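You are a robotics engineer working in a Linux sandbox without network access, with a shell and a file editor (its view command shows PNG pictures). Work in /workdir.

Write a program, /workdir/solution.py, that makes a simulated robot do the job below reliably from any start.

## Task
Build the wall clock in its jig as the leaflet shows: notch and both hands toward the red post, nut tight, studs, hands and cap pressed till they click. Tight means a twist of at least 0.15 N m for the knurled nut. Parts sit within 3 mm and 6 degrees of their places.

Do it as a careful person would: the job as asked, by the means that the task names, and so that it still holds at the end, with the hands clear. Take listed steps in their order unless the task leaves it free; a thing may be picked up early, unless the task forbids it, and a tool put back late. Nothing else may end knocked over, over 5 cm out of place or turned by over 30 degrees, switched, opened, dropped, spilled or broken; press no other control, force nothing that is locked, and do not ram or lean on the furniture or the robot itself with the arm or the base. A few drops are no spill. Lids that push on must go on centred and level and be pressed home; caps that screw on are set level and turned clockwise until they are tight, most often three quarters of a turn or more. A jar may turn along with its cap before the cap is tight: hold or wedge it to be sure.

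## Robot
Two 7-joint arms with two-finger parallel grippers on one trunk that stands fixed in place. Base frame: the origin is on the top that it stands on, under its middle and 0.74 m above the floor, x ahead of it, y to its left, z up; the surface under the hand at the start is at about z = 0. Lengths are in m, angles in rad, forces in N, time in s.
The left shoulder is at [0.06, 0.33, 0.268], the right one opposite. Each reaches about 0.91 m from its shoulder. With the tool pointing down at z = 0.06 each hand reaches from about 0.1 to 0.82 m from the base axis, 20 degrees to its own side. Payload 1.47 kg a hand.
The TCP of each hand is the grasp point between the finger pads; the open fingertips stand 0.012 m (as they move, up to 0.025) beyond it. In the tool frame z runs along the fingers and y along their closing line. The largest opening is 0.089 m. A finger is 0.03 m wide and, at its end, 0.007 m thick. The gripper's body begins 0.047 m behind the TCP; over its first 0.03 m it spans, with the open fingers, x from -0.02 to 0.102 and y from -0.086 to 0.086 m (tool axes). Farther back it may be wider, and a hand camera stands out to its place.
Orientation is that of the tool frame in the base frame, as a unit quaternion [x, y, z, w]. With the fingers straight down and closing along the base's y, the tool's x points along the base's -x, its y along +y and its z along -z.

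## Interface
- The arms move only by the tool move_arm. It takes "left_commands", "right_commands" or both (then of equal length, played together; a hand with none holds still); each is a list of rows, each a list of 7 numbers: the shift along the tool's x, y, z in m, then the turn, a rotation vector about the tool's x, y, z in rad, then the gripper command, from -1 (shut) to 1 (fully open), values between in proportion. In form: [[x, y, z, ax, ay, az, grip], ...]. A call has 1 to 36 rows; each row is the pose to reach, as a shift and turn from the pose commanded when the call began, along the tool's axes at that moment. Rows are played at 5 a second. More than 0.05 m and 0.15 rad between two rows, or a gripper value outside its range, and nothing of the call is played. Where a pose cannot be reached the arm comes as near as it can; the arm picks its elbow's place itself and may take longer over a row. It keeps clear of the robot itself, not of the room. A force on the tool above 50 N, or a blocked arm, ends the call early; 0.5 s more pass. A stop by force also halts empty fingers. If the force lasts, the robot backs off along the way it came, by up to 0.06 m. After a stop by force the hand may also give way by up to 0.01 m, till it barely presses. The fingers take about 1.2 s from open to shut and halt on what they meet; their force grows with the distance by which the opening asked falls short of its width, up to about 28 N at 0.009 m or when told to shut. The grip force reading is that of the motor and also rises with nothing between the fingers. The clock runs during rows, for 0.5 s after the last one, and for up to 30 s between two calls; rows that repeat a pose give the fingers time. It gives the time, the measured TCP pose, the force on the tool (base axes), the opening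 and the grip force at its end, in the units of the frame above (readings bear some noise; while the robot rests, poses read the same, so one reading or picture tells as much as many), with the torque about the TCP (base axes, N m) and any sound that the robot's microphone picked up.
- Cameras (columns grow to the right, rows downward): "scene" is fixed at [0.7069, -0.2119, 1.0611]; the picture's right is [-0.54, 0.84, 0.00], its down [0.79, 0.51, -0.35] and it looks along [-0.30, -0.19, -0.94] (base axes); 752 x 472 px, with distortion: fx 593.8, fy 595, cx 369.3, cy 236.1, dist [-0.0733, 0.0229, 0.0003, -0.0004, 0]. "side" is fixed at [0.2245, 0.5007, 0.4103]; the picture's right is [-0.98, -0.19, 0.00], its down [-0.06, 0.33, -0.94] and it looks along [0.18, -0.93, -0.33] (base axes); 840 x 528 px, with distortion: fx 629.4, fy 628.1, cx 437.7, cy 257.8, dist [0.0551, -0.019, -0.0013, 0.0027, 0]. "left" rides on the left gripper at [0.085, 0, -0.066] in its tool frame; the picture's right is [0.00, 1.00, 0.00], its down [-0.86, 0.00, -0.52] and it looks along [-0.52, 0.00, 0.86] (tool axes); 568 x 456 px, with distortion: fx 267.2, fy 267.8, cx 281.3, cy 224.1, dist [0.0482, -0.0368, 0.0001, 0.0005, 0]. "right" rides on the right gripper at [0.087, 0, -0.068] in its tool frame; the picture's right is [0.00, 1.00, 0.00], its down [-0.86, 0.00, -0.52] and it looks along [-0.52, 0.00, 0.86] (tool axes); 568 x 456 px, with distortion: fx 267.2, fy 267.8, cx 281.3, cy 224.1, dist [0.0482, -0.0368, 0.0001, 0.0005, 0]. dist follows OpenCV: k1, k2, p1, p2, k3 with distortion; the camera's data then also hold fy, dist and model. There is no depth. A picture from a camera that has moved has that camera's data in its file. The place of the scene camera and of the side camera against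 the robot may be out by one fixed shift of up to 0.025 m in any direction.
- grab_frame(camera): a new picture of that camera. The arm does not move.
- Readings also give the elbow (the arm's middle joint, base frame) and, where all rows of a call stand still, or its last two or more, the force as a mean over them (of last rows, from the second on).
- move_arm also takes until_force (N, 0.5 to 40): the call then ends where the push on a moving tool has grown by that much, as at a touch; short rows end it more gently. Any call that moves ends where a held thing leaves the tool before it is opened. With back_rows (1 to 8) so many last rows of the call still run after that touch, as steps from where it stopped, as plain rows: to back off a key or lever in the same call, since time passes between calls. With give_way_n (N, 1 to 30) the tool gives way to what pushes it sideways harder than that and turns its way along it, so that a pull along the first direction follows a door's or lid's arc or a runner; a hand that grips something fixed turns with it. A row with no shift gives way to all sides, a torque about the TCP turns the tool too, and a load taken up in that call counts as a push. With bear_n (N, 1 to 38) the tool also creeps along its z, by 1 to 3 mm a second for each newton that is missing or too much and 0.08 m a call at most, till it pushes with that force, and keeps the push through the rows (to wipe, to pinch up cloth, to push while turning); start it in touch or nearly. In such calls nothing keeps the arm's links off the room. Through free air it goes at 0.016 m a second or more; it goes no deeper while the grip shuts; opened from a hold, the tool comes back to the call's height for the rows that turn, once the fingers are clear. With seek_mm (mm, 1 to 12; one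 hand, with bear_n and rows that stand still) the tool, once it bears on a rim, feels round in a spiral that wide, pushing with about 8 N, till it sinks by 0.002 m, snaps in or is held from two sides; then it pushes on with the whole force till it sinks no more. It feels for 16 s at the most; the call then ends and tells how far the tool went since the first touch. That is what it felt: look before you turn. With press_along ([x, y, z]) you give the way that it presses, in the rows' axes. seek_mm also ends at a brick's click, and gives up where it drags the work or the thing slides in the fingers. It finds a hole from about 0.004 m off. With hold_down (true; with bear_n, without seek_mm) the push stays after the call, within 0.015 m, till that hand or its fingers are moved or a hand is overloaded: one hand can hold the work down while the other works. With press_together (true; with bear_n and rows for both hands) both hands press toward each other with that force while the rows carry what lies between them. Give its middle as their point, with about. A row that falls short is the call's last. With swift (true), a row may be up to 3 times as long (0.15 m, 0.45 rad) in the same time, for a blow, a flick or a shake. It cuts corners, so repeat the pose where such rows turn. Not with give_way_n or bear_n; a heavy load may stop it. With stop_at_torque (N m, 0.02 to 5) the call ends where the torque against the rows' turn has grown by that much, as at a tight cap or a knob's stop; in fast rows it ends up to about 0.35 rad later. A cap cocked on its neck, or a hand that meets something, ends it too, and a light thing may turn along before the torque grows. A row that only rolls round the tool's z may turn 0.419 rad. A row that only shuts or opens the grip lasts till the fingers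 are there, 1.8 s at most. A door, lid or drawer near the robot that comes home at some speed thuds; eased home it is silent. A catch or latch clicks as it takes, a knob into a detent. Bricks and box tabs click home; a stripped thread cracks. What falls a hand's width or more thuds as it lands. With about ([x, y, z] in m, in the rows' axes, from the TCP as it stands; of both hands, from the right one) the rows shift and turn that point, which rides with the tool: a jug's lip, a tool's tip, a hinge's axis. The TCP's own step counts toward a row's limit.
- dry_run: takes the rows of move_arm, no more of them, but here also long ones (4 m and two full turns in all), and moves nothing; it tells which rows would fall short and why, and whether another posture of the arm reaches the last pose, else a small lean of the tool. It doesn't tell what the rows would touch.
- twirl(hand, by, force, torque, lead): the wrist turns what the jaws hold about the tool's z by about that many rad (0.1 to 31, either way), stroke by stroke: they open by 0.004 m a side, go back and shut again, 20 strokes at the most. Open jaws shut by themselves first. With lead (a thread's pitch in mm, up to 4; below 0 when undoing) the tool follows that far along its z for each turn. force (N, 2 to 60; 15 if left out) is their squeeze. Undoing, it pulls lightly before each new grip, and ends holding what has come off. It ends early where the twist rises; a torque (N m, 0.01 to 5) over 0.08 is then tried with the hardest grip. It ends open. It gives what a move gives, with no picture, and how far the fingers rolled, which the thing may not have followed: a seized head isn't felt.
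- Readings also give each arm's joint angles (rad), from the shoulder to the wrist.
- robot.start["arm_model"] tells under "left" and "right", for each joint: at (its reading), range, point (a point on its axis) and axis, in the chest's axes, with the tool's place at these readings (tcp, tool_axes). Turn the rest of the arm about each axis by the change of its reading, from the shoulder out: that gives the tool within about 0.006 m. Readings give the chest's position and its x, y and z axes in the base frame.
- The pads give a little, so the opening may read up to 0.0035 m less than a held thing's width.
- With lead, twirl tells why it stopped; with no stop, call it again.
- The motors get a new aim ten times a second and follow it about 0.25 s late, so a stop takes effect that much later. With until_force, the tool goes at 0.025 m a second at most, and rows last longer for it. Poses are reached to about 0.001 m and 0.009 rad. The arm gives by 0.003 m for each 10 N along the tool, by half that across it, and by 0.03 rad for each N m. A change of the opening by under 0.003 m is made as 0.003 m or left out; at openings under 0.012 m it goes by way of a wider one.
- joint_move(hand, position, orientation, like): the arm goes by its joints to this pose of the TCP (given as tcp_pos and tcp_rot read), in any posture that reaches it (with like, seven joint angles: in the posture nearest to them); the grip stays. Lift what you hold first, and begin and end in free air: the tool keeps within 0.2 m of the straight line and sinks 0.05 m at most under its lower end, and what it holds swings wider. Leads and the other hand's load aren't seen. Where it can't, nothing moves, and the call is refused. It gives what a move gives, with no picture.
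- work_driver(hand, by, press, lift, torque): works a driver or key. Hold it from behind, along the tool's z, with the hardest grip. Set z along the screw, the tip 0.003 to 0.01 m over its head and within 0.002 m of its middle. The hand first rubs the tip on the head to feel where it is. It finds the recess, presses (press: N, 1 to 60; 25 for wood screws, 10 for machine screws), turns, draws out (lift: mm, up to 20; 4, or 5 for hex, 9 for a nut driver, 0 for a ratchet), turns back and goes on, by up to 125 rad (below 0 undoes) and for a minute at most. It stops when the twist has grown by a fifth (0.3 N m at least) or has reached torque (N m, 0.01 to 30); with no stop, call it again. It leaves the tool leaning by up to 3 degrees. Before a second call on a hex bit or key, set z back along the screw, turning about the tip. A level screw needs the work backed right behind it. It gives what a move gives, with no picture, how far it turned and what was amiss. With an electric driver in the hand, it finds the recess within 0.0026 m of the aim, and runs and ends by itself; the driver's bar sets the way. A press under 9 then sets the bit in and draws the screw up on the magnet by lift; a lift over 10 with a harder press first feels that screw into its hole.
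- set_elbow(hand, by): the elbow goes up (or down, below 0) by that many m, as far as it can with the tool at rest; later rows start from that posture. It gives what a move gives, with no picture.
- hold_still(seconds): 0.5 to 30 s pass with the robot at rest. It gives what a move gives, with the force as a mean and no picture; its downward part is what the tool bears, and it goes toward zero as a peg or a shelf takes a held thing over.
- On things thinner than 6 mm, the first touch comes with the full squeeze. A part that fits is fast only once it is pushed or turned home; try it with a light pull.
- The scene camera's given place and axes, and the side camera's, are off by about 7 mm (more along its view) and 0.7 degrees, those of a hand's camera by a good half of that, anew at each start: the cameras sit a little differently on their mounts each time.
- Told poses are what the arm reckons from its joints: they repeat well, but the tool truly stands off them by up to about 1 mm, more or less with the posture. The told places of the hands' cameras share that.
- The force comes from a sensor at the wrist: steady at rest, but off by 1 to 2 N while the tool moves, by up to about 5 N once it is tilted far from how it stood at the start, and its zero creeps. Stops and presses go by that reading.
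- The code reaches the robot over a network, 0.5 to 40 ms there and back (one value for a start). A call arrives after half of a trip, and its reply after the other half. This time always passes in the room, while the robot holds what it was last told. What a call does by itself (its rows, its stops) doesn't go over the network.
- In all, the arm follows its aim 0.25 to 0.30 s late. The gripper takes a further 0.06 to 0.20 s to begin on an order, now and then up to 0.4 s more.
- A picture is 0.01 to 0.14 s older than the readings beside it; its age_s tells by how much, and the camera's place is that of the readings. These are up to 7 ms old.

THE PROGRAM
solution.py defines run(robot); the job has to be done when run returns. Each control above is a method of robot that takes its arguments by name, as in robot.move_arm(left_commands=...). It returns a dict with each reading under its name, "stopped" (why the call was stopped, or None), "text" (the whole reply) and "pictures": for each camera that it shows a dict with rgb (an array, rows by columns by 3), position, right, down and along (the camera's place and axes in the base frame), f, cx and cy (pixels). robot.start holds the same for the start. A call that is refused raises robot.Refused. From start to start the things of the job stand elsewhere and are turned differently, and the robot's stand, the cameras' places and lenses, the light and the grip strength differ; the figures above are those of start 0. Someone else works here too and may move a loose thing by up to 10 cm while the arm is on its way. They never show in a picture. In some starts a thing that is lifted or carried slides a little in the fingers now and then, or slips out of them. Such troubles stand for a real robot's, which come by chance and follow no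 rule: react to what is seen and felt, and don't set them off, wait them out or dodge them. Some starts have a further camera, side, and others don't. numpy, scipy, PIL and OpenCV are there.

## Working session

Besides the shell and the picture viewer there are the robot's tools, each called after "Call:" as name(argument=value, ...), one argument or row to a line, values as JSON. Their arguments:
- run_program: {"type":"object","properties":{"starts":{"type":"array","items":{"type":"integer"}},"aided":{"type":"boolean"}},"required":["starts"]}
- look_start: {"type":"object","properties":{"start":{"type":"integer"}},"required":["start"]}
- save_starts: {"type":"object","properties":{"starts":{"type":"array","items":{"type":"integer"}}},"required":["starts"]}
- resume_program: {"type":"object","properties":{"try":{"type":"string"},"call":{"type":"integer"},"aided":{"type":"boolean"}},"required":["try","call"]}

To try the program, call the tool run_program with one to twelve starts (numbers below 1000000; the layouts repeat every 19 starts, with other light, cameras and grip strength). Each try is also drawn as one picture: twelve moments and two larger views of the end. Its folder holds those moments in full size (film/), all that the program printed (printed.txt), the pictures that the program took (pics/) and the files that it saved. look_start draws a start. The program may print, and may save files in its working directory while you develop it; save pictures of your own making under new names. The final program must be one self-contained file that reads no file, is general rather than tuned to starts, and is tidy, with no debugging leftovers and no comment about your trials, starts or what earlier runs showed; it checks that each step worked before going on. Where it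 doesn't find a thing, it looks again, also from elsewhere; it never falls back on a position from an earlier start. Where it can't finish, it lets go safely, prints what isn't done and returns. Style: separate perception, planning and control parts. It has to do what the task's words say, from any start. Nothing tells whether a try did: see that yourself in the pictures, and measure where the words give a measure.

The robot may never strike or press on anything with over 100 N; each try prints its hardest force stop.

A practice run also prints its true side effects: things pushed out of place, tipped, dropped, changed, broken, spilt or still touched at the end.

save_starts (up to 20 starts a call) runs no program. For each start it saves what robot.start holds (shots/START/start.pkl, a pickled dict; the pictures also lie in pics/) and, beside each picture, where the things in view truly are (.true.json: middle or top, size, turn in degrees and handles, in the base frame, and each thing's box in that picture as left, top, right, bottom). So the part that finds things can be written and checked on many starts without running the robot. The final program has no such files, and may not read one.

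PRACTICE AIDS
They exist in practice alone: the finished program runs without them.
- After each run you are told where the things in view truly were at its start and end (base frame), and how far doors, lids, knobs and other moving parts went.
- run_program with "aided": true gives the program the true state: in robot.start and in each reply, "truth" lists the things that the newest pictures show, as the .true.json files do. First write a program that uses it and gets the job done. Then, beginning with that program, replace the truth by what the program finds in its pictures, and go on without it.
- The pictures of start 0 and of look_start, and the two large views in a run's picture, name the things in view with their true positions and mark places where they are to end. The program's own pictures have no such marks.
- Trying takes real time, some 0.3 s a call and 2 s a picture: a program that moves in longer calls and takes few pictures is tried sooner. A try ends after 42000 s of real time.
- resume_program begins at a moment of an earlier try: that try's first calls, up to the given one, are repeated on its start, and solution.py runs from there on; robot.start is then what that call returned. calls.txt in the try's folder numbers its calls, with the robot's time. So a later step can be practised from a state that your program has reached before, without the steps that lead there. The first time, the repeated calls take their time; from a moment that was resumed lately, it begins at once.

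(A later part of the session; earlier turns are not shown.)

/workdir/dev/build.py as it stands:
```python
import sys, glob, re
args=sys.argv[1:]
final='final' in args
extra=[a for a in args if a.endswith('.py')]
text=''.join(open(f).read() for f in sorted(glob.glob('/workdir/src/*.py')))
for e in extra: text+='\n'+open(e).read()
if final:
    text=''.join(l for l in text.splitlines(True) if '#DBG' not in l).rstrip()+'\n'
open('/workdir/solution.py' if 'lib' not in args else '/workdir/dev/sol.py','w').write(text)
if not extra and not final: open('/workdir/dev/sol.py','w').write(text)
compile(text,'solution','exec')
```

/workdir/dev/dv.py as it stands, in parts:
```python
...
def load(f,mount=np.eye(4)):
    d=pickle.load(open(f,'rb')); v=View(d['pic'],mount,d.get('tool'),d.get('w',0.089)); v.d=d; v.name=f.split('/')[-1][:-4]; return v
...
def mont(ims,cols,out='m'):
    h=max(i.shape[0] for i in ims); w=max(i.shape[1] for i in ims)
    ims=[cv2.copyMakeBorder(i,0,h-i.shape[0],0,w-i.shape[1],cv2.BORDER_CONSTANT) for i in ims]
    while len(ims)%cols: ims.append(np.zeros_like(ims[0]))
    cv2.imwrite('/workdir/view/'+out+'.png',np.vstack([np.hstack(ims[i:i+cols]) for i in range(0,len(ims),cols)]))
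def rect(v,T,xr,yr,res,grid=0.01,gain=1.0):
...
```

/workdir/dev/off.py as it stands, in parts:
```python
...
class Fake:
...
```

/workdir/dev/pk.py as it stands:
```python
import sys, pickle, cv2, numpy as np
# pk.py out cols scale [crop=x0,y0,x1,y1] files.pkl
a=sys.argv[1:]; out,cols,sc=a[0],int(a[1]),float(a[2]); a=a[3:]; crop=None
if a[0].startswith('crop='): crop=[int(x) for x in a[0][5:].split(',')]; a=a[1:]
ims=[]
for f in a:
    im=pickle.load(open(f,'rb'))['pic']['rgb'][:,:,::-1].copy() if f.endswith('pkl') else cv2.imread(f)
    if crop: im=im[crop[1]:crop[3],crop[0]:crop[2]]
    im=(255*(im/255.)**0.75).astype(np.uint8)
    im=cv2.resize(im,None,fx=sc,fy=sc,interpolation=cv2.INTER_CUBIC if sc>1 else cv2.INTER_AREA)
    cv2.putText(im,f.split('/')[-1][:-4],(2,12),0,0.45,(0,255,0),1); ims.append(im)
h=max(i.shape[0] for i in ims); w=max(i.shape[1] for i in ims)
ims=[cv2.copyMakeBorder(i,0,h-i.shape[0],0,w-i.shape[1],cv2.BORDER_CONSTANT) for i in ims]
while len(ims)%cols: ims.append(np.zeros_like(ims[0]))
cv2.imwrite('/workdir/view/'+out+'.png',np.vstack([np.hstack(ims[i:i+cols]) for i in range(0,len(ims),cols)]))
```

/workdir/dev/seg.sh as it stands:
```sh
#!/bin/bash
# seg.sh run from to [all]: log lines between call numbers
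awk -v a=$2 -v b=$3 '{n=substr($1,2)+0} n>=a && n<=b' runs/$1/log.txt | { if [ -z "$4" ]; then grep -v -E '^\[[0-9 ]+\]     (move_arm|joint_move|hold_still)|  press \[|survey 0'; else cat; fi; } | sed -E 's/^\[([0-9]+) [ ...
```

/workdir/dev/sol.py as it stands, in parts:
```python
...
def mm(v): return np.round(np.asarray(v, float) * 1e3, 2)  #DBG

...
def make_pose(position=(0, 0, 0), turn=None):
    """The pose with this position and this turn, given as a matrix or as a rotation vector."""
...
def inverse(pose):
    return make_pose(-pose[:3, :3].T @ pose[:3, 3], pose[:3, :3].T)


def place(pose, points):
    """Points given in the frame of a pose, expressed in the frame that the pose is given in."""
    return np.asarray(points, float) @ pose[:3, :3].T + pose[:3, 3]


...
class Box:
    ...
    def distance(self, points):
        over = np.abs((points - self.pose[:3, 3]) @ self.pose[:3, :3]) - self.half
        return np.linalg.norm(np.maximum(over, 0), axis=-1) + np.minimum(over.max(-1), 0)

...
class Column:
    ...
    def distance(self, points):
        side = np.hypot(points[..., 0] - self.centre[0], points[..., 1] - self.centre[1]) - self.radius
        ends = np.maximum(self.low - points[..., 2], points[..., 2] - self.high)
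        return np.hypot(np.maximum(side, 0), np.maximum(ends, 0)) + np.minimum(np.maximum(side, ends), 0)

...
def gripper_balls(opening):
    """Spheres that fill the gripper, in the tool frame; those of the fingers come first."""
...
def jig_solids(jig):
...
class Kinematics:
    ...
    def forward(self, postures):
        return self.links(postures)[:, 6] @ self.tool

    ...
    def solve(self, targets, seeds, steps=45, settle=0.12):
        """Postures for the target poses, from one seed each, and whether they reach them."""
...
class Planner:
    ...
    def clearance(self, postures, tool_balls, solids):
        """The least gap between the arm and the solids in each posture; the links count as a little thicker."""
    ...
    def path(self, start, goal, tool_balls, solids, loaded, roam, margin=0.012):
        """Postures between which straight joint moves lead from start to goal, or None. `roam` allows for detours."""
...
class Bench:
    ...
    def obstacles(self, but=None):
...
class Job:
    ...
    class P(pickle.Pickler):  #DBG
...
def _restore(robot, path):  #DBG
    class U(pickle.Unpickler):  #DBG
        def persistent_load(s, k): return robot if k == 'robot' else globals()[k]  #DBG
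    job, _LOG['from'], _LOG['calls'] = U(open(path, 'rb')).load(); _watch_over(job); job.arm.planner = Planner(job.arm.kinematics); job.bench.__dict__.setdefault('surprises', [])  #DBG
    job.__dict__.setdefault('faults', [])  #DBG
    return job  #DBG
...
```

```bash
cd /workdir && python3 dev/build.py lib && cat > dev/t45.py <<'EOF'
from off import *
R='/workdir/runs/036_start21/'
job=sol._restore(Fake(2),R+'state_12.pk'); rig=job.rig; K=rig.arm.kinematics; P=rig.arm.planner
h=pickle.load(open(R+'0646_hover.pkl','rb')); g=pickle.load(open(R+'0653_inspect.pkl','rb'))
q0=h['q']; T=h['tool_'].copy(); print(q0, g['q'])
for z in np.linspace(T[2,3],.158,6):
    T[2,3]=z; q0=K.solve(T[None],q0[None],20,0)[0][0]
print(q0)
balls=gripper_balls(.0203); sol_=rig.bench.obstacles()
route=P.path(q0,g['q'],balls,sol_,False,False)
for q in route: print('route',q,mm(K.forward(q)[0,:3,3]))
qs=np.array([-0.141,0.049,-0.293,2.578,-2.047,-0.536,0.323]); print('stop',mm(K.forward(qs)[0,:3,3]),P.clearance(qs[None],balls,sol_), K.forward(qs)[0,:3,:3])
for a,b in zip(route,route[1:]):
    L=np.linspace(a,b,13)
    for q,c in zip(L,P.clearance(L,balls,sol_)): print(q.round(2),mm(K.forward(q)[0,:3,3]).round(),mm(c))
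EOF
cd dev && python3 t45.py
```

```text
[-0.302  0.607 -0.3    2.459 -2.634 -1.011 -0.138] [-0.171 -0.342 -0.019  2.749  0.19   1.347  0.234]
[ 0.1672  0.274  -0.7675  2.5201 -2.7116 -1.308  -0.0059]
route [ 0.1672  0.274  -0.7675  2.5201 -2.7116 -1.308  -0.0059] [194.2 312.6 158. ]
route [-0.1954 -0.5267 -0.0253  2.0612  0.2045  2.2091  0.3797] [226.51 318.05 396.91]
route [-0.171 -0.342 -0.019  2.749  0.19   1.347  0.234] [226.51 318.05 116.91]
stop [413.55 309.2  102.38] [-0.0044] [[ 0.079  -0.919   0.3864]
 [-0.9282 -0.2091 -0.3076]
 [ 0.3635 -0.3344 -0.8695]]
[ 0.17  0.27 -0.77  2.52 -2.71 -1.31 -0.01] [194. 313. 158.] -20.3
[ 0.14  0.21 -0.71  2.48 -2.47 -1.01  0.03] [294. 316. 115.] 6.86
[ 0.11  0.14 -0.64  2.44 -2.23 -0.72  0.06] [402. 344. 110.] 7.86
[ 0.08  0.07 -0.58  2.41 -1.98 -0.43  0.09] [494. 396. 138.] 80.59
[ 0.05  0.01 -0.52  2.37 -1.74 -0.14  0.12] [551. 462. 187.] 137.38
[ 0.02 -0.06 -0.46  2.33 -1.5   0.16  0.15] [568. 529. 238.] 152.11
[-0.01 -0.13 -0.4   2.29 -1.25  0.45  0.19] [547. 582. 278.] 144.9
[-0.04 -0.19 -0.33  2.25 -1.01  0.74  0.22] [502. 607. 300.] 135.21
[-0.07 -0.26 -0.27  2.21 -0.77  1.04  0.25] [446. 597. 308.] 126.44
[-0.1  -0.33 -0.21  2.18 -0.52  1.33  0.28] [389. 554. 312.] 118.8
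[-0.13 -0.39 -0.15  2.14 -0.28  1.62  0.32] [336. 483. 323.] 112.54
[-0.17 -0.46 -0.09  2.1  -0.04  1.92  0.35] [284. 399. 351.] 82.37
[-0.2  -0.53 -0.03  2.06  0.2   2.21  0.38] [227. 318. 397.] 43.17
[-0.2  -0.53 -0.03  2.06  0.2   2.21  0.38] [227. 318. 397.] 43.17
[-0.19 -0.51 -0.02  2.12  0.2   2.14  0.37] [237. 319. 374.] 37.54
[-0.19 -0.5  -0.02  2.18  0.2   2.07  0.36] [245. 319. 350.] 33.58
[-0.19 -0.48 -0.02  2.23  0.2   1.99  0.34] [251. 319. 326.] 31.36
[-0.19 -0.47 -0.02  2.29  0.2   1.92  0.33] [256. 320. 302.] 30.86
[-0.19 -0.45 -0.02  2.35  0.2   1.85  0.32] [259. 320. 277.] 32.04
[-0.18 -0.43 -0.02  2.41  0.2   1.78  0.31] [259. 320. 253.] 34.76
[-0.18 -0.42 -0.02  2.46  0.2   1.71  0.29] [258. 320. 229.] 38.88
[-0.18 -0.4  -0.02  2.52  0.19  1.63  0.28] [256. 319. 205.] 44.21
[-0.18 -0.39 -0.02  2.58  0.19  1.56  0.27] [251. 319. 182.] 49.6
[-0.18 -0.37 -0.02  2.63  0.19  1.49  0.26] [244. 319. 160.] 50.22
[-0.17 -0.36 -0.02  2.69  0.19  1.42  0.25] [236. 318. 138.] 44.33
[-0.17 -0.34 -0.02  2.75  0.19  1.35  0.23] [227. 318. 117.] 38.45
```

```bash
cd /workdir && W=170 bash dev/seg.sh 036_start45 293 432 | grep -v "^[0-9]* *take" | cut -c1-170 | head -50; W=170 bash dev/seg.sh 036_start33 53 102 | cut -c1-170;  W=170 bash dev/seg.sh 036_start33 652 662 | cut -c1-170
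```

```text
293 dial [ 0.46 0.33 72.24] [ 0.064 -0.032 -0.417] 0.942
293 TRUTH poured clock face tool [-0.6 0.4 1.2] jig [ 0.2 -0.6 -1.2] yaw 0 tilt 0 0 [0.065, 0.072]
293 STEP 9 hour stud 1
293 NO WAY 36 0
296 NO WAY 18 0
299 inspect stud 2 [-0.15 -0.26 -0.85] [-0.933 0.355 -0.034 ] 0.056
299 TRUTH hour stud tool [ 0.1 0.4 -0.3] jig [-0.1 -0.5 0.2] yaw -109 tilt 92 92 [0.0, 0.012]
307 relocate [-1.56 -0.02 -0.72] [-0.537 -1.603 -2.010] 0.069
307 TRUTH hour stud tool [ 0.4 -0.1 -1.4] jig [1. 0.6 0.9] yaw -100 tilt 92 94 [0.0, 0.012]
312 held [15.04 0.69 20.37] 11.6
326 inspect stud 2 [ 0.91 -3.74 1.02] [-0.996 -0.079 -0.039] 0.050
326 TRUTH hour stud tool [0.2 0.6 0.4] jig [-0.3 -0.5 -0.4] yaw -5 tilt 92 92 [-0.002, 0.014]
334 relocate [-0.24 -0.57 -0.15] [ 0.106 -0.346 -1.975] 0.032
334 TRUTH hour stud tool [-0.3 -0.4 0.2] jig [-0.5 -0. -0.2] yaw -5 tilt 92 93 [-0.002, 0.014]
339 held [ 4.63 -0.32 20.22] 12.0
353 inspect stud 2 [ 0.48 -0.08 0.12] [-0.998 -0.014 -0.048] 0.026
353 TRUTH hour stud tool [ 0.7 -0.8 0.5] jig [-0.9 0.4 -0.6] yaw -31 tilt 92 93 [-0.002, 0.014]
361 relocate [-0.5 -0.3 -0.06] [-0.000 -0.304 0.098] 0.039
361 TRUTH hour stud tool [ 0.2 -1.3 0.5] jig [-0.8 1. -0.5] yaw -29 tilt 92 93 [-0.002, 0.014]
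366 held [ 4.92 0.31 19.89] 11.6
380 inspect stud 2 [-0.29 -0.39 -0.46] [-0.998 -0.018 -0.049] 0.033
380 TRUTH hour stud tool [ 0.2 -0.5 0.3] jig [-0.5 0.1 -0.4] yaw -31 tilt 92 93 [-0.002, 0.014]
388 relocate [-0.35 -0.07 0.37] [-0.002 -0.259 0.144] 0.034
388 TRUTH hour stud tool [ 0.1 -0.5 0.7] jig [-0.3 0.4 -0.7] yaw -29 tilt 92 93 [-0.002, 0.014]
394 held [ 5.28 -0.07 19.66] 11.6
408 inspect stud 2 [ 0.01 -0.19 -0.22] [-0.998 -0.02 -0.046] 0.046
408 TRUTH hour stud tool [-0.6 -0.4 0.6] jig [-0.6 0.6 -0.5] yaw -5 tilt 92 93 [-0.002, 0.014]
416 relocate [-0.2 -0.41 -0.03] [ 0.008 -0.359 -0.030] 0.032
416 TRUTH hour stud tool [ 0.2 -1.2 0.4] jig [-0.7 1. -0.4] yaw -5 tilt 92 93 [-0.002, 0.014]
424 held [ 4.47 -0.26 20.05] 12.0
432 RAISED no stud could be taken
432 TROUBLE hour stud 1 no stud could be taken 
53 calib [3.29 4.12 0.23] [ 0.429 0.005 -0.019] [498.76 392.48 0. ] -45.000 0.841
53 leaflet [237.79 -35. 0. ] 0.462
53 board [ -0.07 -260.37 0. ] 0.726
53 face [ -0.73 285.98 46.79] -1.506 0.840
53 found nut [458.32 2.82 5.14] [ 0.022 -0.031 0.999] 0.060
53 found stud [463.16 358.51 16.35] [-0.939 0.339 -0.038] 0.042
53 found stud [188.41 316.15 6.41] [-0.093 -0.995 -0.035] 0.072
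53 found stud [500.42 166.8 6.08] [-0.897 0.439 -0.03 ] 0.074
53 found stud [201.22 274.48 5.98] [ 0.943 -0.330 -0.032] 0.085
53 found cap [531.07 236.34 5.78] [-0. 0. 1.] 0.017
53 missing []
53 STEP 1 making room
60 face [ -0.69 285.92 46.59] [ 0.106 -0.153 -1.529] 0.917
60 TRUTH poured clock face tool [-0. -1. 0.6] jig [-0.9 0.3 -0.6] yaw 0 tilt 0 0 [0.04, 0.046]
60 pinch 180.0 1 [0.102 0.103 0.107 0.110 0.115 ]
69 inspect stud 2 [-0.17 0.13 -0.01] [-0.926 0.376 -0.030] 0.073
69 TRUTH hour stud tool [ 0.4 -0.8 0.5] jig [-0.9 -0.2 -0.4] yaw -78 tilt 92 92 [0.01, 0.022]
77 relocate [-0.23 -0.11 -0.91] [-0.034 0.185 3.275] 0.021
77 TRUTH hour stud tool [ 0.5 -0.7 -0.5] jig [-0.8 0.1 0.5] yaw -77 tilt 92 92 [0.01, 0.022]
80 take: touched True short 3.32
81 RAISED the fingers met something above the stud
81 TROUBLE making room the fingers met something above the stud
89 inspect stud 2 [ 0.33 -0.29 -0.25] [-0.931 0.363 -0.037] 0.072
89 TRUTH hour stud tool [ 1.2 0.6 -0.3] jig [-1.3 -0.3 -0.2] yaw -80 tilt 92 92 [0.01, 0.022]
98 relocate [-0.58 0.02 -0.81] [-0.033 0.151 2.310] 0.026
98 TRUTH hour stud tool [ 0.6 -0.8 -0.6] jig [-0.9 0.2 0.6] yaw -79 tilt 92 92 [0.01, 0.022]
100 take: touched True short 3.72
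101 RAISED the fingers met something above the stud
101 TROUBLE making room the fingers met something above the stud
102 STEP 2 measuring the shaft
652 TRUTH hour stud tool [-1.6 0.3 -0. ] jig [-0.4 -1.6 -0. ] yaw 149 tilt 0 0 [0.066, 0.082]
652 STEP 12 hour stud 4
652 NO WAY 0 0
653 POSTURE differs 0.281 [ 0.068 0.031 0.307 2.251 -0.648 1.208 -0.848]
656 NO WAY 0 0
660 inspect stud 2 [-1.39 -0.23 1. ] [-0.889 0.455 -0.044] 0.119
660 TRUTH hour stud tool [0.4 1.2 1.3] jig [-0.6 1.2 -1.2] yaw -80 tilt 92 93 [0.01, 0.022]
660 RAISED the fingers cannot get at a stud
660 TROUBLE hour stud 4 the fingers cannot get at a stud 
661 NO WAY 0 0
```

```bash
cd /workdir && W=200 bash dev/seg.sh 036_start33 74 81 all | cut -c1-200; W=170 bash dev/seg.sh 036_start31 51 137 | grep -vE "face|found" | cut -c1-170; ls runs/036_start33 | grep -E "^00[67]" | tr '\n' ' '; ls runs/036_start31 | grep -E "^0(0[6-9]|1[0-3])" | tr '\n' ' '
```

```text
75 move_arm {'until_force': 6} p [461.5 345.8 60.9] F [-0.2 0.1 -0.1] w 24.0 
76 hold_still {'seconds': 0.5} p [461.4 345.5 60.9] F [-0.5 0.1 0.1] w 24.0 
77 relocate [-0.23 -0.11 -0.91] [-0.034 0.185 3.275] 0.021
77 TRUTH hour stud tool [ 0.5 -0.7 -0.5] jig [-0.8 0.1 0.5] yaw -77 tilt 92 92 [0.01, 0.022]
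78 move_arm p [460.8 344.7 51. ] F [-0.3 0. 0. ] w 24.0 
79 move_arm p [461.4 344.6 51. ] F [-0.3 0. 0. ] w 24.0 
80 move_arm {'until_force': 2.5} p [461.8 344.8 39.4] OFF [-0.18 0.39 -8.32] 0.003 F [-0.8 -0.2 0.4] w 24.0 stopped in row 8 (left hand): touch
80 take: touched True short 3.32
81 move_arm p [461.2 344.9 76.1] F [-0.2 0.1 -0.2] w 24.0 
81 RAISED the fingers met something above the stud
81 TROUBLE making room the fingers met something above the stud
51 calib [2.84 0.7 6.22] [-0.042 0.729 0.117 ] [ 498.31 -391.54 0. ] -134.861 0.942
51 leaflet [205.05 57.82 0. ] 0.877
51 board [ -0.03 -259.78 0. ] 0.738
51 missing []
51 STEP 1 making room
58 pinch 205.0 -1 [0.134 0.232 0.248 inf inf]
65 inspect stud 2 [ 0.05 0.22 -0.92] [-0.906 -0.420 -0.036 ] 0.029
65 TRUTH hour stud tool [-0.9 0.5 0.5] jig [ 0.5 1. -0.3] yaw -94 tilt 92 92 [0.0, 0.012]
73 relocate [-0.31 -0.06 0.56] [ 0.185 -0.397 -0.035] 0.033
73 TRUTH hour stud tool [0.2 1.2 0.9] jig [ 0.2 1.2 -0.9] yaw -93 tilt 92 93 [0.0, 0.012]
76 take: touched True short 2.32
81 RAISED the fingers missed the stud
81 TROUBLE making room the fingers missed the stud
88 inspect stud 2 [-0.72 2.12 -0.19] [-0.915 -0.401 -0.039] 0.028
88 TRUTH hour stud tool [0. 1.1 0.2] jig [-0.7 0.8 -0.2] yaw -151 tilt 92 92 [-0.002, 0.014]
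96 relocate [-0.1 0.38 0.73] [ 0.194 -0.339 -1.063] 0.035
96 TRUTH hour stud tool [0.9 0.9 0.9] jig [-0.5 1.2 -0.9] yaw -154 tilt 92 93 [-0.002, 0.014]
100 take: touched True short 8.12
101 RAISED the fingers met something above the stud
101 TROUBLE making room the fingers met something above the stud
102 STEP 2 measuring the shaft
108 shaft [ 0.23 -0.1 -2.08] 0.801 2
108 STEP 3 the hanger
109 no path False
117 part hanger [-0.52 0.22 1.25] -0.007 0.943 lean 0.0
117 TRUTH steel hanger tool [ 0.1 -1.1 1.3] jig [-1.1 0.1 -1.3] yaw 0 tilt 0 0 [0.022, 0.024]
118 scene [14.14 17.26 18.98] -0.281 0.882 0.882
122 take: touched False short -0.48
124 held [21.14 0.15 22.05] 19.9
126 LINK CLOSE 3.39 solid 5 ball 2 [ 0.731 -0.471 0.017 2.911 0.012 0.7 1.524]
127 POSTURE differs 2.159 [ 0.621 -0.408 -0.007 2.824 -0.007 0.726 1.192]
128 RAISED the hanger slipped out of the fingers
128 TROUBLE the hanger the hanger slipped out of the fingers 
129 LINK CLOSE -12.27 solid 5 ball 2 [ 0.618 -0.531 -0.002 2.752 -0.002 0.92 1.19 ]
129 DROPPED hanger at [ -27.08 -283.63 84.16]
130 LINK CLOSE -11.16 solid 5 ball 2 [ 0.618 -0.527 -0.002 2.751 -0.002 0.92 1.19 ]
131 LINK CLOSE -11.16 solid 5 ball 2 [ 0.618 -0.527 -0.002 2.751 -0.002 0.92 1.19 ]
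137 TRUTH steel hanger tool [29.7 14. 69. ] jig [ 16.2 -36.6 -65.2] yaw 158 tilt 10 0 [0.014, 0.027]
137 RAISED the hanger is lost
137 TROUBLE the hanger the hanger is lost 
137 RAISED the hanger is lost
137 TROUBLE the hanger the hanger is lost 
137 SKIPPED the hanger
137 STEP 4 the rubber washer
0060_face.pkl 0064_inspect.pkl 0069_inspect.pkl 0074_aside.pkl 0077_hover.pkl 0062_inspect.pkl 0065_inspect.pkl 0070_aside.pkl 0073_hover.pkl 0085_inspect.pkl 0088_inspect.pkl 0093_aside.pkl 0096_hover.pkl 0105_shaft.pkl 0108_shaft.pkl 0114_aside.pkl 0117_hover.pkl 0118_scene.pkl 0134_dropped.pkl 0137_dropped.pkl 
```

```bash
cd /workdir && python3 dev/pk.py out 3 1.1 runs/036_start33/0064_inspect.pkl runs/036_start33/0077_hover.pkl runs/036_start31/0065_inspect.pkl runs/036_start31/0073_hover.pkl runs/036_start31/0096_hover.pkl runs/036_start31/0137_dropped.pkl; W=220 bash dev/seg.sh 036_start31 124 129 all | cut -c1-250
```

```text
124 hold_still {'seconds': 0.5} p [ 259.1 -146.5 45.3] F [0. 0.2 1.3] w 19.9 
124 held [21.14 0.15 22.05] 19.9
125 move_arm p [ 258.9 -147.1 80.2] F [-0.2 -0.2 0.2] w 19.9 
126 move_arm p [ 258.7 -146.5 94.5] F [-0.4 -0.2 0. ] w 19.9 
126 LINK CLOSE 3.39 solid 5 ball 2 [ 0.731 -0.471 0.017 2.911 0.012 0.7 1.524]
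127 joint_move p [ 299.9 -160.9 106.6] OFF [ 44.89 -303.23 42.46] 1.359 F [0. 0.1 1.4] w 0.0 stopped (right hand): the held thing left the tool
127 POSTURE differs 2.159 [ 0.621 -0.408 -0.007 2.824 -0.007 0.726 1.192]
128 hold_still {'seconds': 1.5} p [ 298.6 -160.8 106.2] F [-0.3 -0.2 0.5] w 0.0 
128 RAISED the hanger slipped out of the fingers
128 TROUBLE the hanger the hanger slipped out of the fingers 
129 move_arm p [ 298.6 -161. 154.4] F [-0.6 -0.1 0.5] w 0.0 
129 LINK CLOSE -12.27 solid 5 ball 2 [ 0.618 -0.531 -0.002 2.752 -0.002 0.92 1.19 ]
129 DROPPED hanger at [ -27.08 -283.63 84.16]
```

View /workdir/view/out.png

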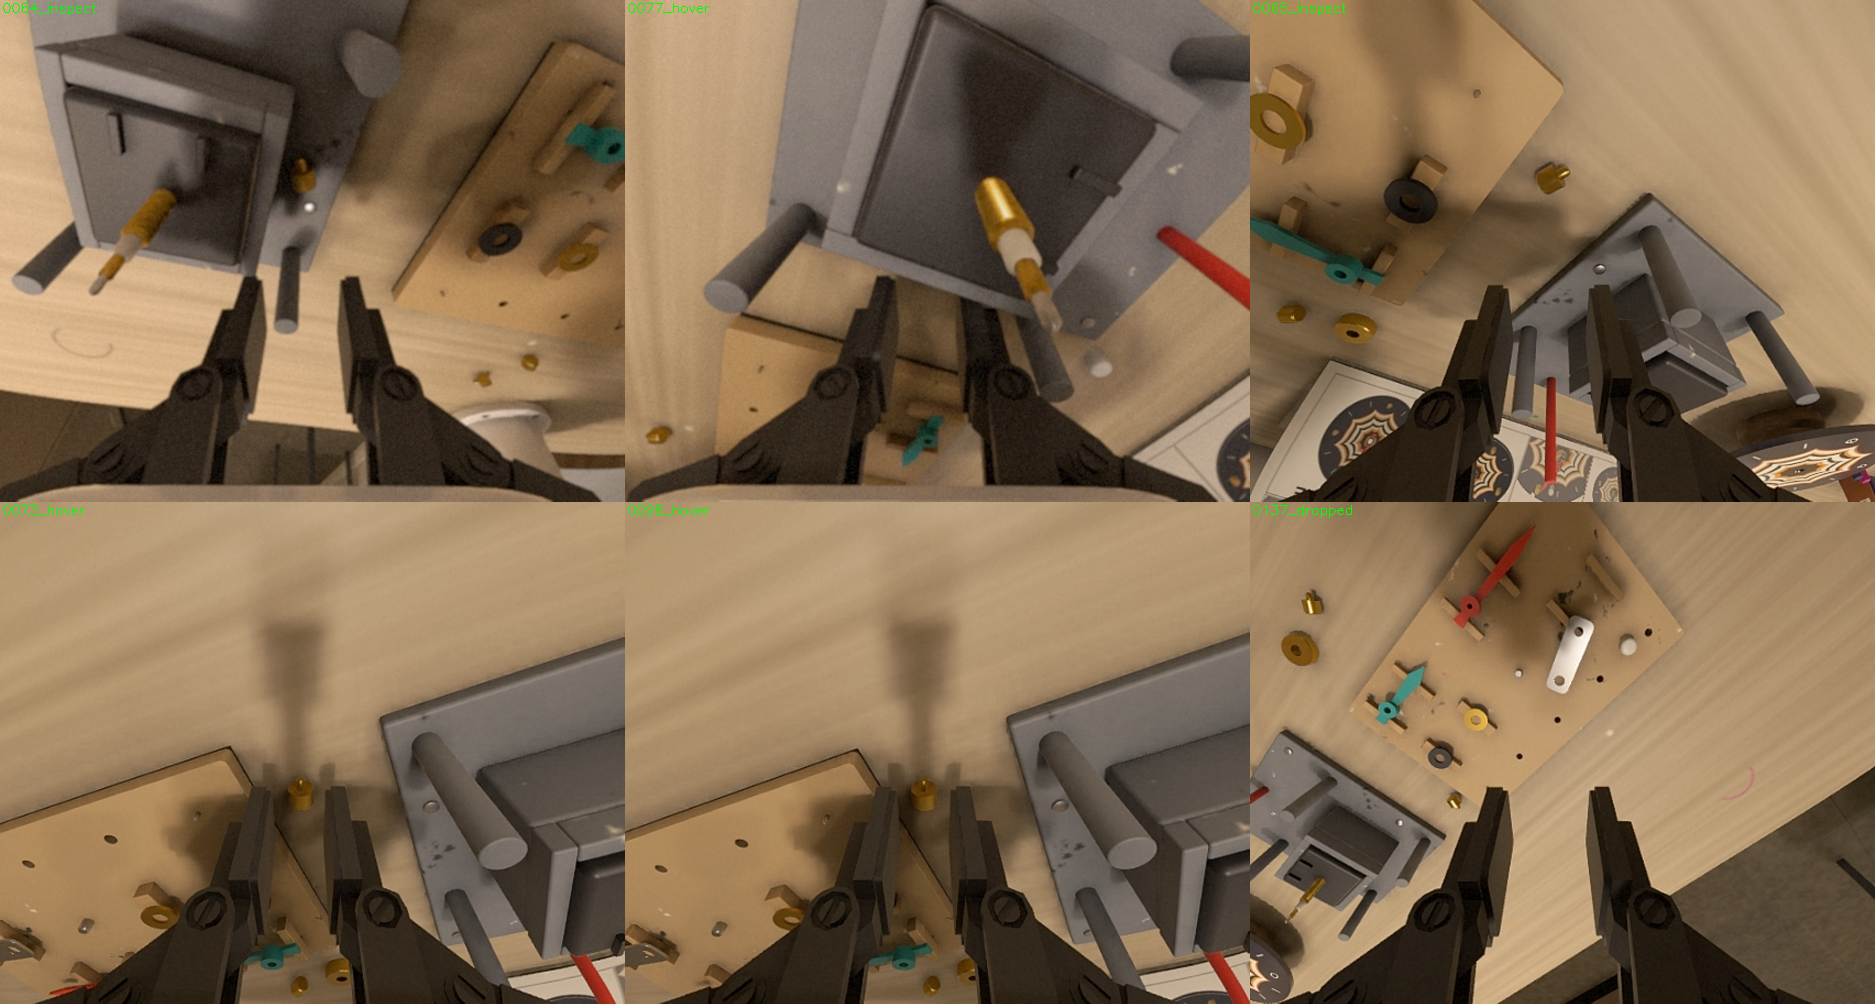

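```bash
cd /workdir/dev && sed -n 1,60p dv.py | cut -c1-220
```

```text
import sys, glob; sys.path.insert(0,'/workdir/dev')
import sol; from sol import *; import truth as tr
sol.log=log=lambda *a: None
def load(f,mount=np.eye(4)):
    d=pickle.load(open(f,'rb')); v=View(d['pic'],mount,d.get('tool'),d.get('w',0.089)); v.d=d; v.name=f.split('/')[-1][:-4]; return v
def views(run,pat,mount=np.eye(4)): return [load(f,mount) for f in sorted(glob.glob(f'/workdir/runs/{run}/*_{pat}.pkl'))]
def tjig(s):
    o,a=tr.jig(s); return flat_pose(o[0],o[1],a)
def draw(e,pose,camera=None,sc=3,pad=15,maxs=560):
    px=e.view.project(place(pose,e.points),camera); lo=np.maximum(px.min(0)-pad,0).astype(int); hi=np.minimum(px.max(0)+pad,e.view.size).astype(int)
    sc=min(sc,maxs/(hi-lo).max())
    im=(255*(e.view.image[lo[1]:hi[1],lo[0]:hi[0],::-1]/255)**0.75).astype(np.uint8); im=cv2.resize(im,None,fx=sc,fy=sc,interpolation=cv2.INTER_CUBIC)
    er=e.errors(pose,camera)
    for p,x,w in zip(px,er,e.weights):
        cv2.circle(im,tuple((((p-lo+.5)*sc-.5)*8).astype(int).tolist()),8,(0,255,0) if abs(x)<.8 and w>.2 else (255,0,255),-1,cv2.LINE_AA,3)
    return im
def mont(ims,cols,out='m'):
    h=max(i.shape[0] for i in ims); w=max(i.shape[1] for i in ims)
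    ims=[cv2.copyMakeBorder(i,0,h-i.shape[0],0,w-i.shape[1],cv2.BORDER_CONSTANT) for i in ims]
    while len(ims)%cols: ims.append(np.zeros_like(ims[0]))
    cv2.imwrite('/workdir/view/'+out+'.png',np.vstack([np.hstack(ims[i:i+cols]) for i in range(0,len(ims),cols)]))
def rect(v,T,xr,yr,res,grid=0.01,gain=1.0):
    xs=np.arange(xr[0],xr[1],res); ys=np.arange(yr[1],yr[0],-res)
    P=place(T,np.stack([*np.meshgrid(xs,ys),np.zeros((len(ys),len(xs)))],-1))
    im=np.mean([cv2.remap(w.image[:,:,::-1].copy(),w.project(P).astype(np.float32),None,cv2.INTER_CUBIC) for w in (v if isinstance(v,list) else [v])],0)
    im=(255*np.clip(im/255.*gain,0,1)**0.7).astype(np.uint8); ov=im.copy()
    for g in np.arange(np.ceil(xr[0]/grid),xr[1]/grid):
        c=int(round((g*grid-xr[0])/res)); cv2.line(ov,(c,0),(c,len(ys)),(255,255,0),1)
        if g%2==0: [cv2.putText(i,'%d'%round(g*grid*1e3),(c+1,10),0,0.35,(0,0,255),1) for i in (im,ov)]
    for g in np.arange(np.ceil(yr[0]/grid),yr[1]/grid):
        c=int(round((yr[1]-g*grid)/res)); cv2.line(ov,(0,c),(len(xs),c),(255,255,0),1)
        if g%2==0: [cv2.putText(i,'%d'%round(g*grid*1e3),(0,c-1),0,0.35,(0,0,255),1) for i in (im,ov)]
    return cv2.addWeighted(im,0.8,ov,0.2,0)
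def dims(items,make,d0,prior=0.001,slop=None,rounds=(3,2,1.5),solids=lambda p:[]):
    """items: list of (views,pose); make(d)->outline; fits d and one pose for each item"""
    keys=list(d0); d=dict(d0); poses=[p for v,p in items]; slop=np.array(slop or [.001,.001,.001,.002,.002,.02])
    for reach in rounds:
        o=make(d); sets=[]
        for k,(vs,_) in enumerate(items):
            for v in vs:
                e=Edges(v,o,poses[k],solids(poses[k]))
                if len(e.points)<8: continue
                eye=place(inverse(poses[k]),v.eye); P,_=o.seen_from(eye); seen=v.sees(place(poses[k],P),solids(poses[k])); e.search(poses[k],reach)
                D=[]
                for key in keys:
                    P2,_=make({**d,key:d[key]+1e-8}).seen_from(eye)
                    if len(P2)!=len(P): P2,_=make({**d,key:d[key]-1e-8}).seen_from(eye); P2=2*P-P2
                    D.append((P2-P)[seen]/1e-8)
                sets.append((k,e,e.points.copy(),np.array(D)))
        n=len(keys); off=np.array([d[k]-d0[k] for k in keys])
        def res(x):
            r=[]
            for k,e,P,D in sets:
                e.points=P+np.tensordot(x[:n]*prior,D,1); q=x[n+6*k:n+6*k+6]*slop; r.append(e.errors(poses[k]@make_pose(q[:3],q[3:]))*np.sqrt(e.weights)/0.3)
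            return np.concatenate(r+[x[:n]+off/prior,x[n:]])
        s=least_squares(res,np.zeros(n+6*len(items)),loss='cauchy',f_scale=reach/1.5,max_nfev=12); res(s.x)
        for i,k in enumerate(keys): d[k]+=s.x[i]*prior
        for k in range(len(items)): q=s.x[n+6*k:n+6*k+6]*slop; poses[k]=poses[k]@make_pose(q[:3],q[3:])
    print({k:round(v*1e3,2) for k,v in d.items()},'support',np.round([e.support(poses[k]) for k,e,_,_ in sets],2))
    return d,poses,[(e,poses[k]) for k,e,_,_ in sets]
```

```bash
cd /workdir/dev && cat > t46.py <<'EOF'
from dv import *
ims=[]
for f in ('036_start33/0064_inspect','036_start33/0069_inspect','036_start31/0073_hover','036_start31/0065_inspect'):
    d=pickle.load(open(f'/workdir/runs/{f}.pkl','rb')); v=load(f'/workdir/runs/{f}.pkl',d['mount'])
    ims.append(rect(v,d['jig']@make_pose(.01*Z),(-.08,.125),(-.085,.085),.0004))
mont(ims,2,'out')
d=pickle.load(open('/workdir/runs/036_start33/0077_hover.pkl','rb')); T=d['tool_'].copy(); T[:3,3]=(.4618,.3448,.0394); J=inverse(d['jig'])
print(J@T); b=gripper_balls(.024); c=place(T,b[:,:3]); S=jig_solids(d['jig'])
g=np.array([s.distance(c)-b[:,3] for s in S]); print(mm(g.min(1)), g.argmin(1), mm(place(J,c[g.argmin(1)])))
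print(mm(place(J@T,[(x,y*.012,.0252) for x in(-.015,.015) for y in (-1.6,-1,1,1.6)])))
EOF
python3 t46.py
```

```text
[[-0.3879  0.9217  0.0004  0.0076]
 [ 0.9217  0.3879  0.002  -0.0598]
 [ 0.0017  0.0011 -1.      0.0394]
 [ 0.      0.      0.      1.    ]]
[ 3.69  1.06  8.57 13.18 43.98 17.18 48.93  4.24 77.1 ] [ 2 55 55 90 71 62 90 65 71] [[ -5.76 -68.04  17.19]
 [ 22.83 -44.57  59.25]
 [ 22.83 -44.57  59.25]
 [-26.2   20.17 126.54]
 [ 52.88 -34.37  91.11]
 [-33.28 -70.62  83.73]
 [-26.2   20.17 126.54]
 [ 39.3  -53.08  76.51]
 [ 52.88 -34.37  91.11]]
[[ -4.28 -81.07  14.15]
 [  2.35 -78.28  14.16]
 [ 24.47 -68.97  14.19]
 [ 31.11 -66.18  14.2 ]
 [-15.92 -53.42  14.2 ]
 [ -9.29 -50.63  14.21]
 [ 12.84 -41.32  14.24]
 [ 19.47 -38.53  14.25]]
```

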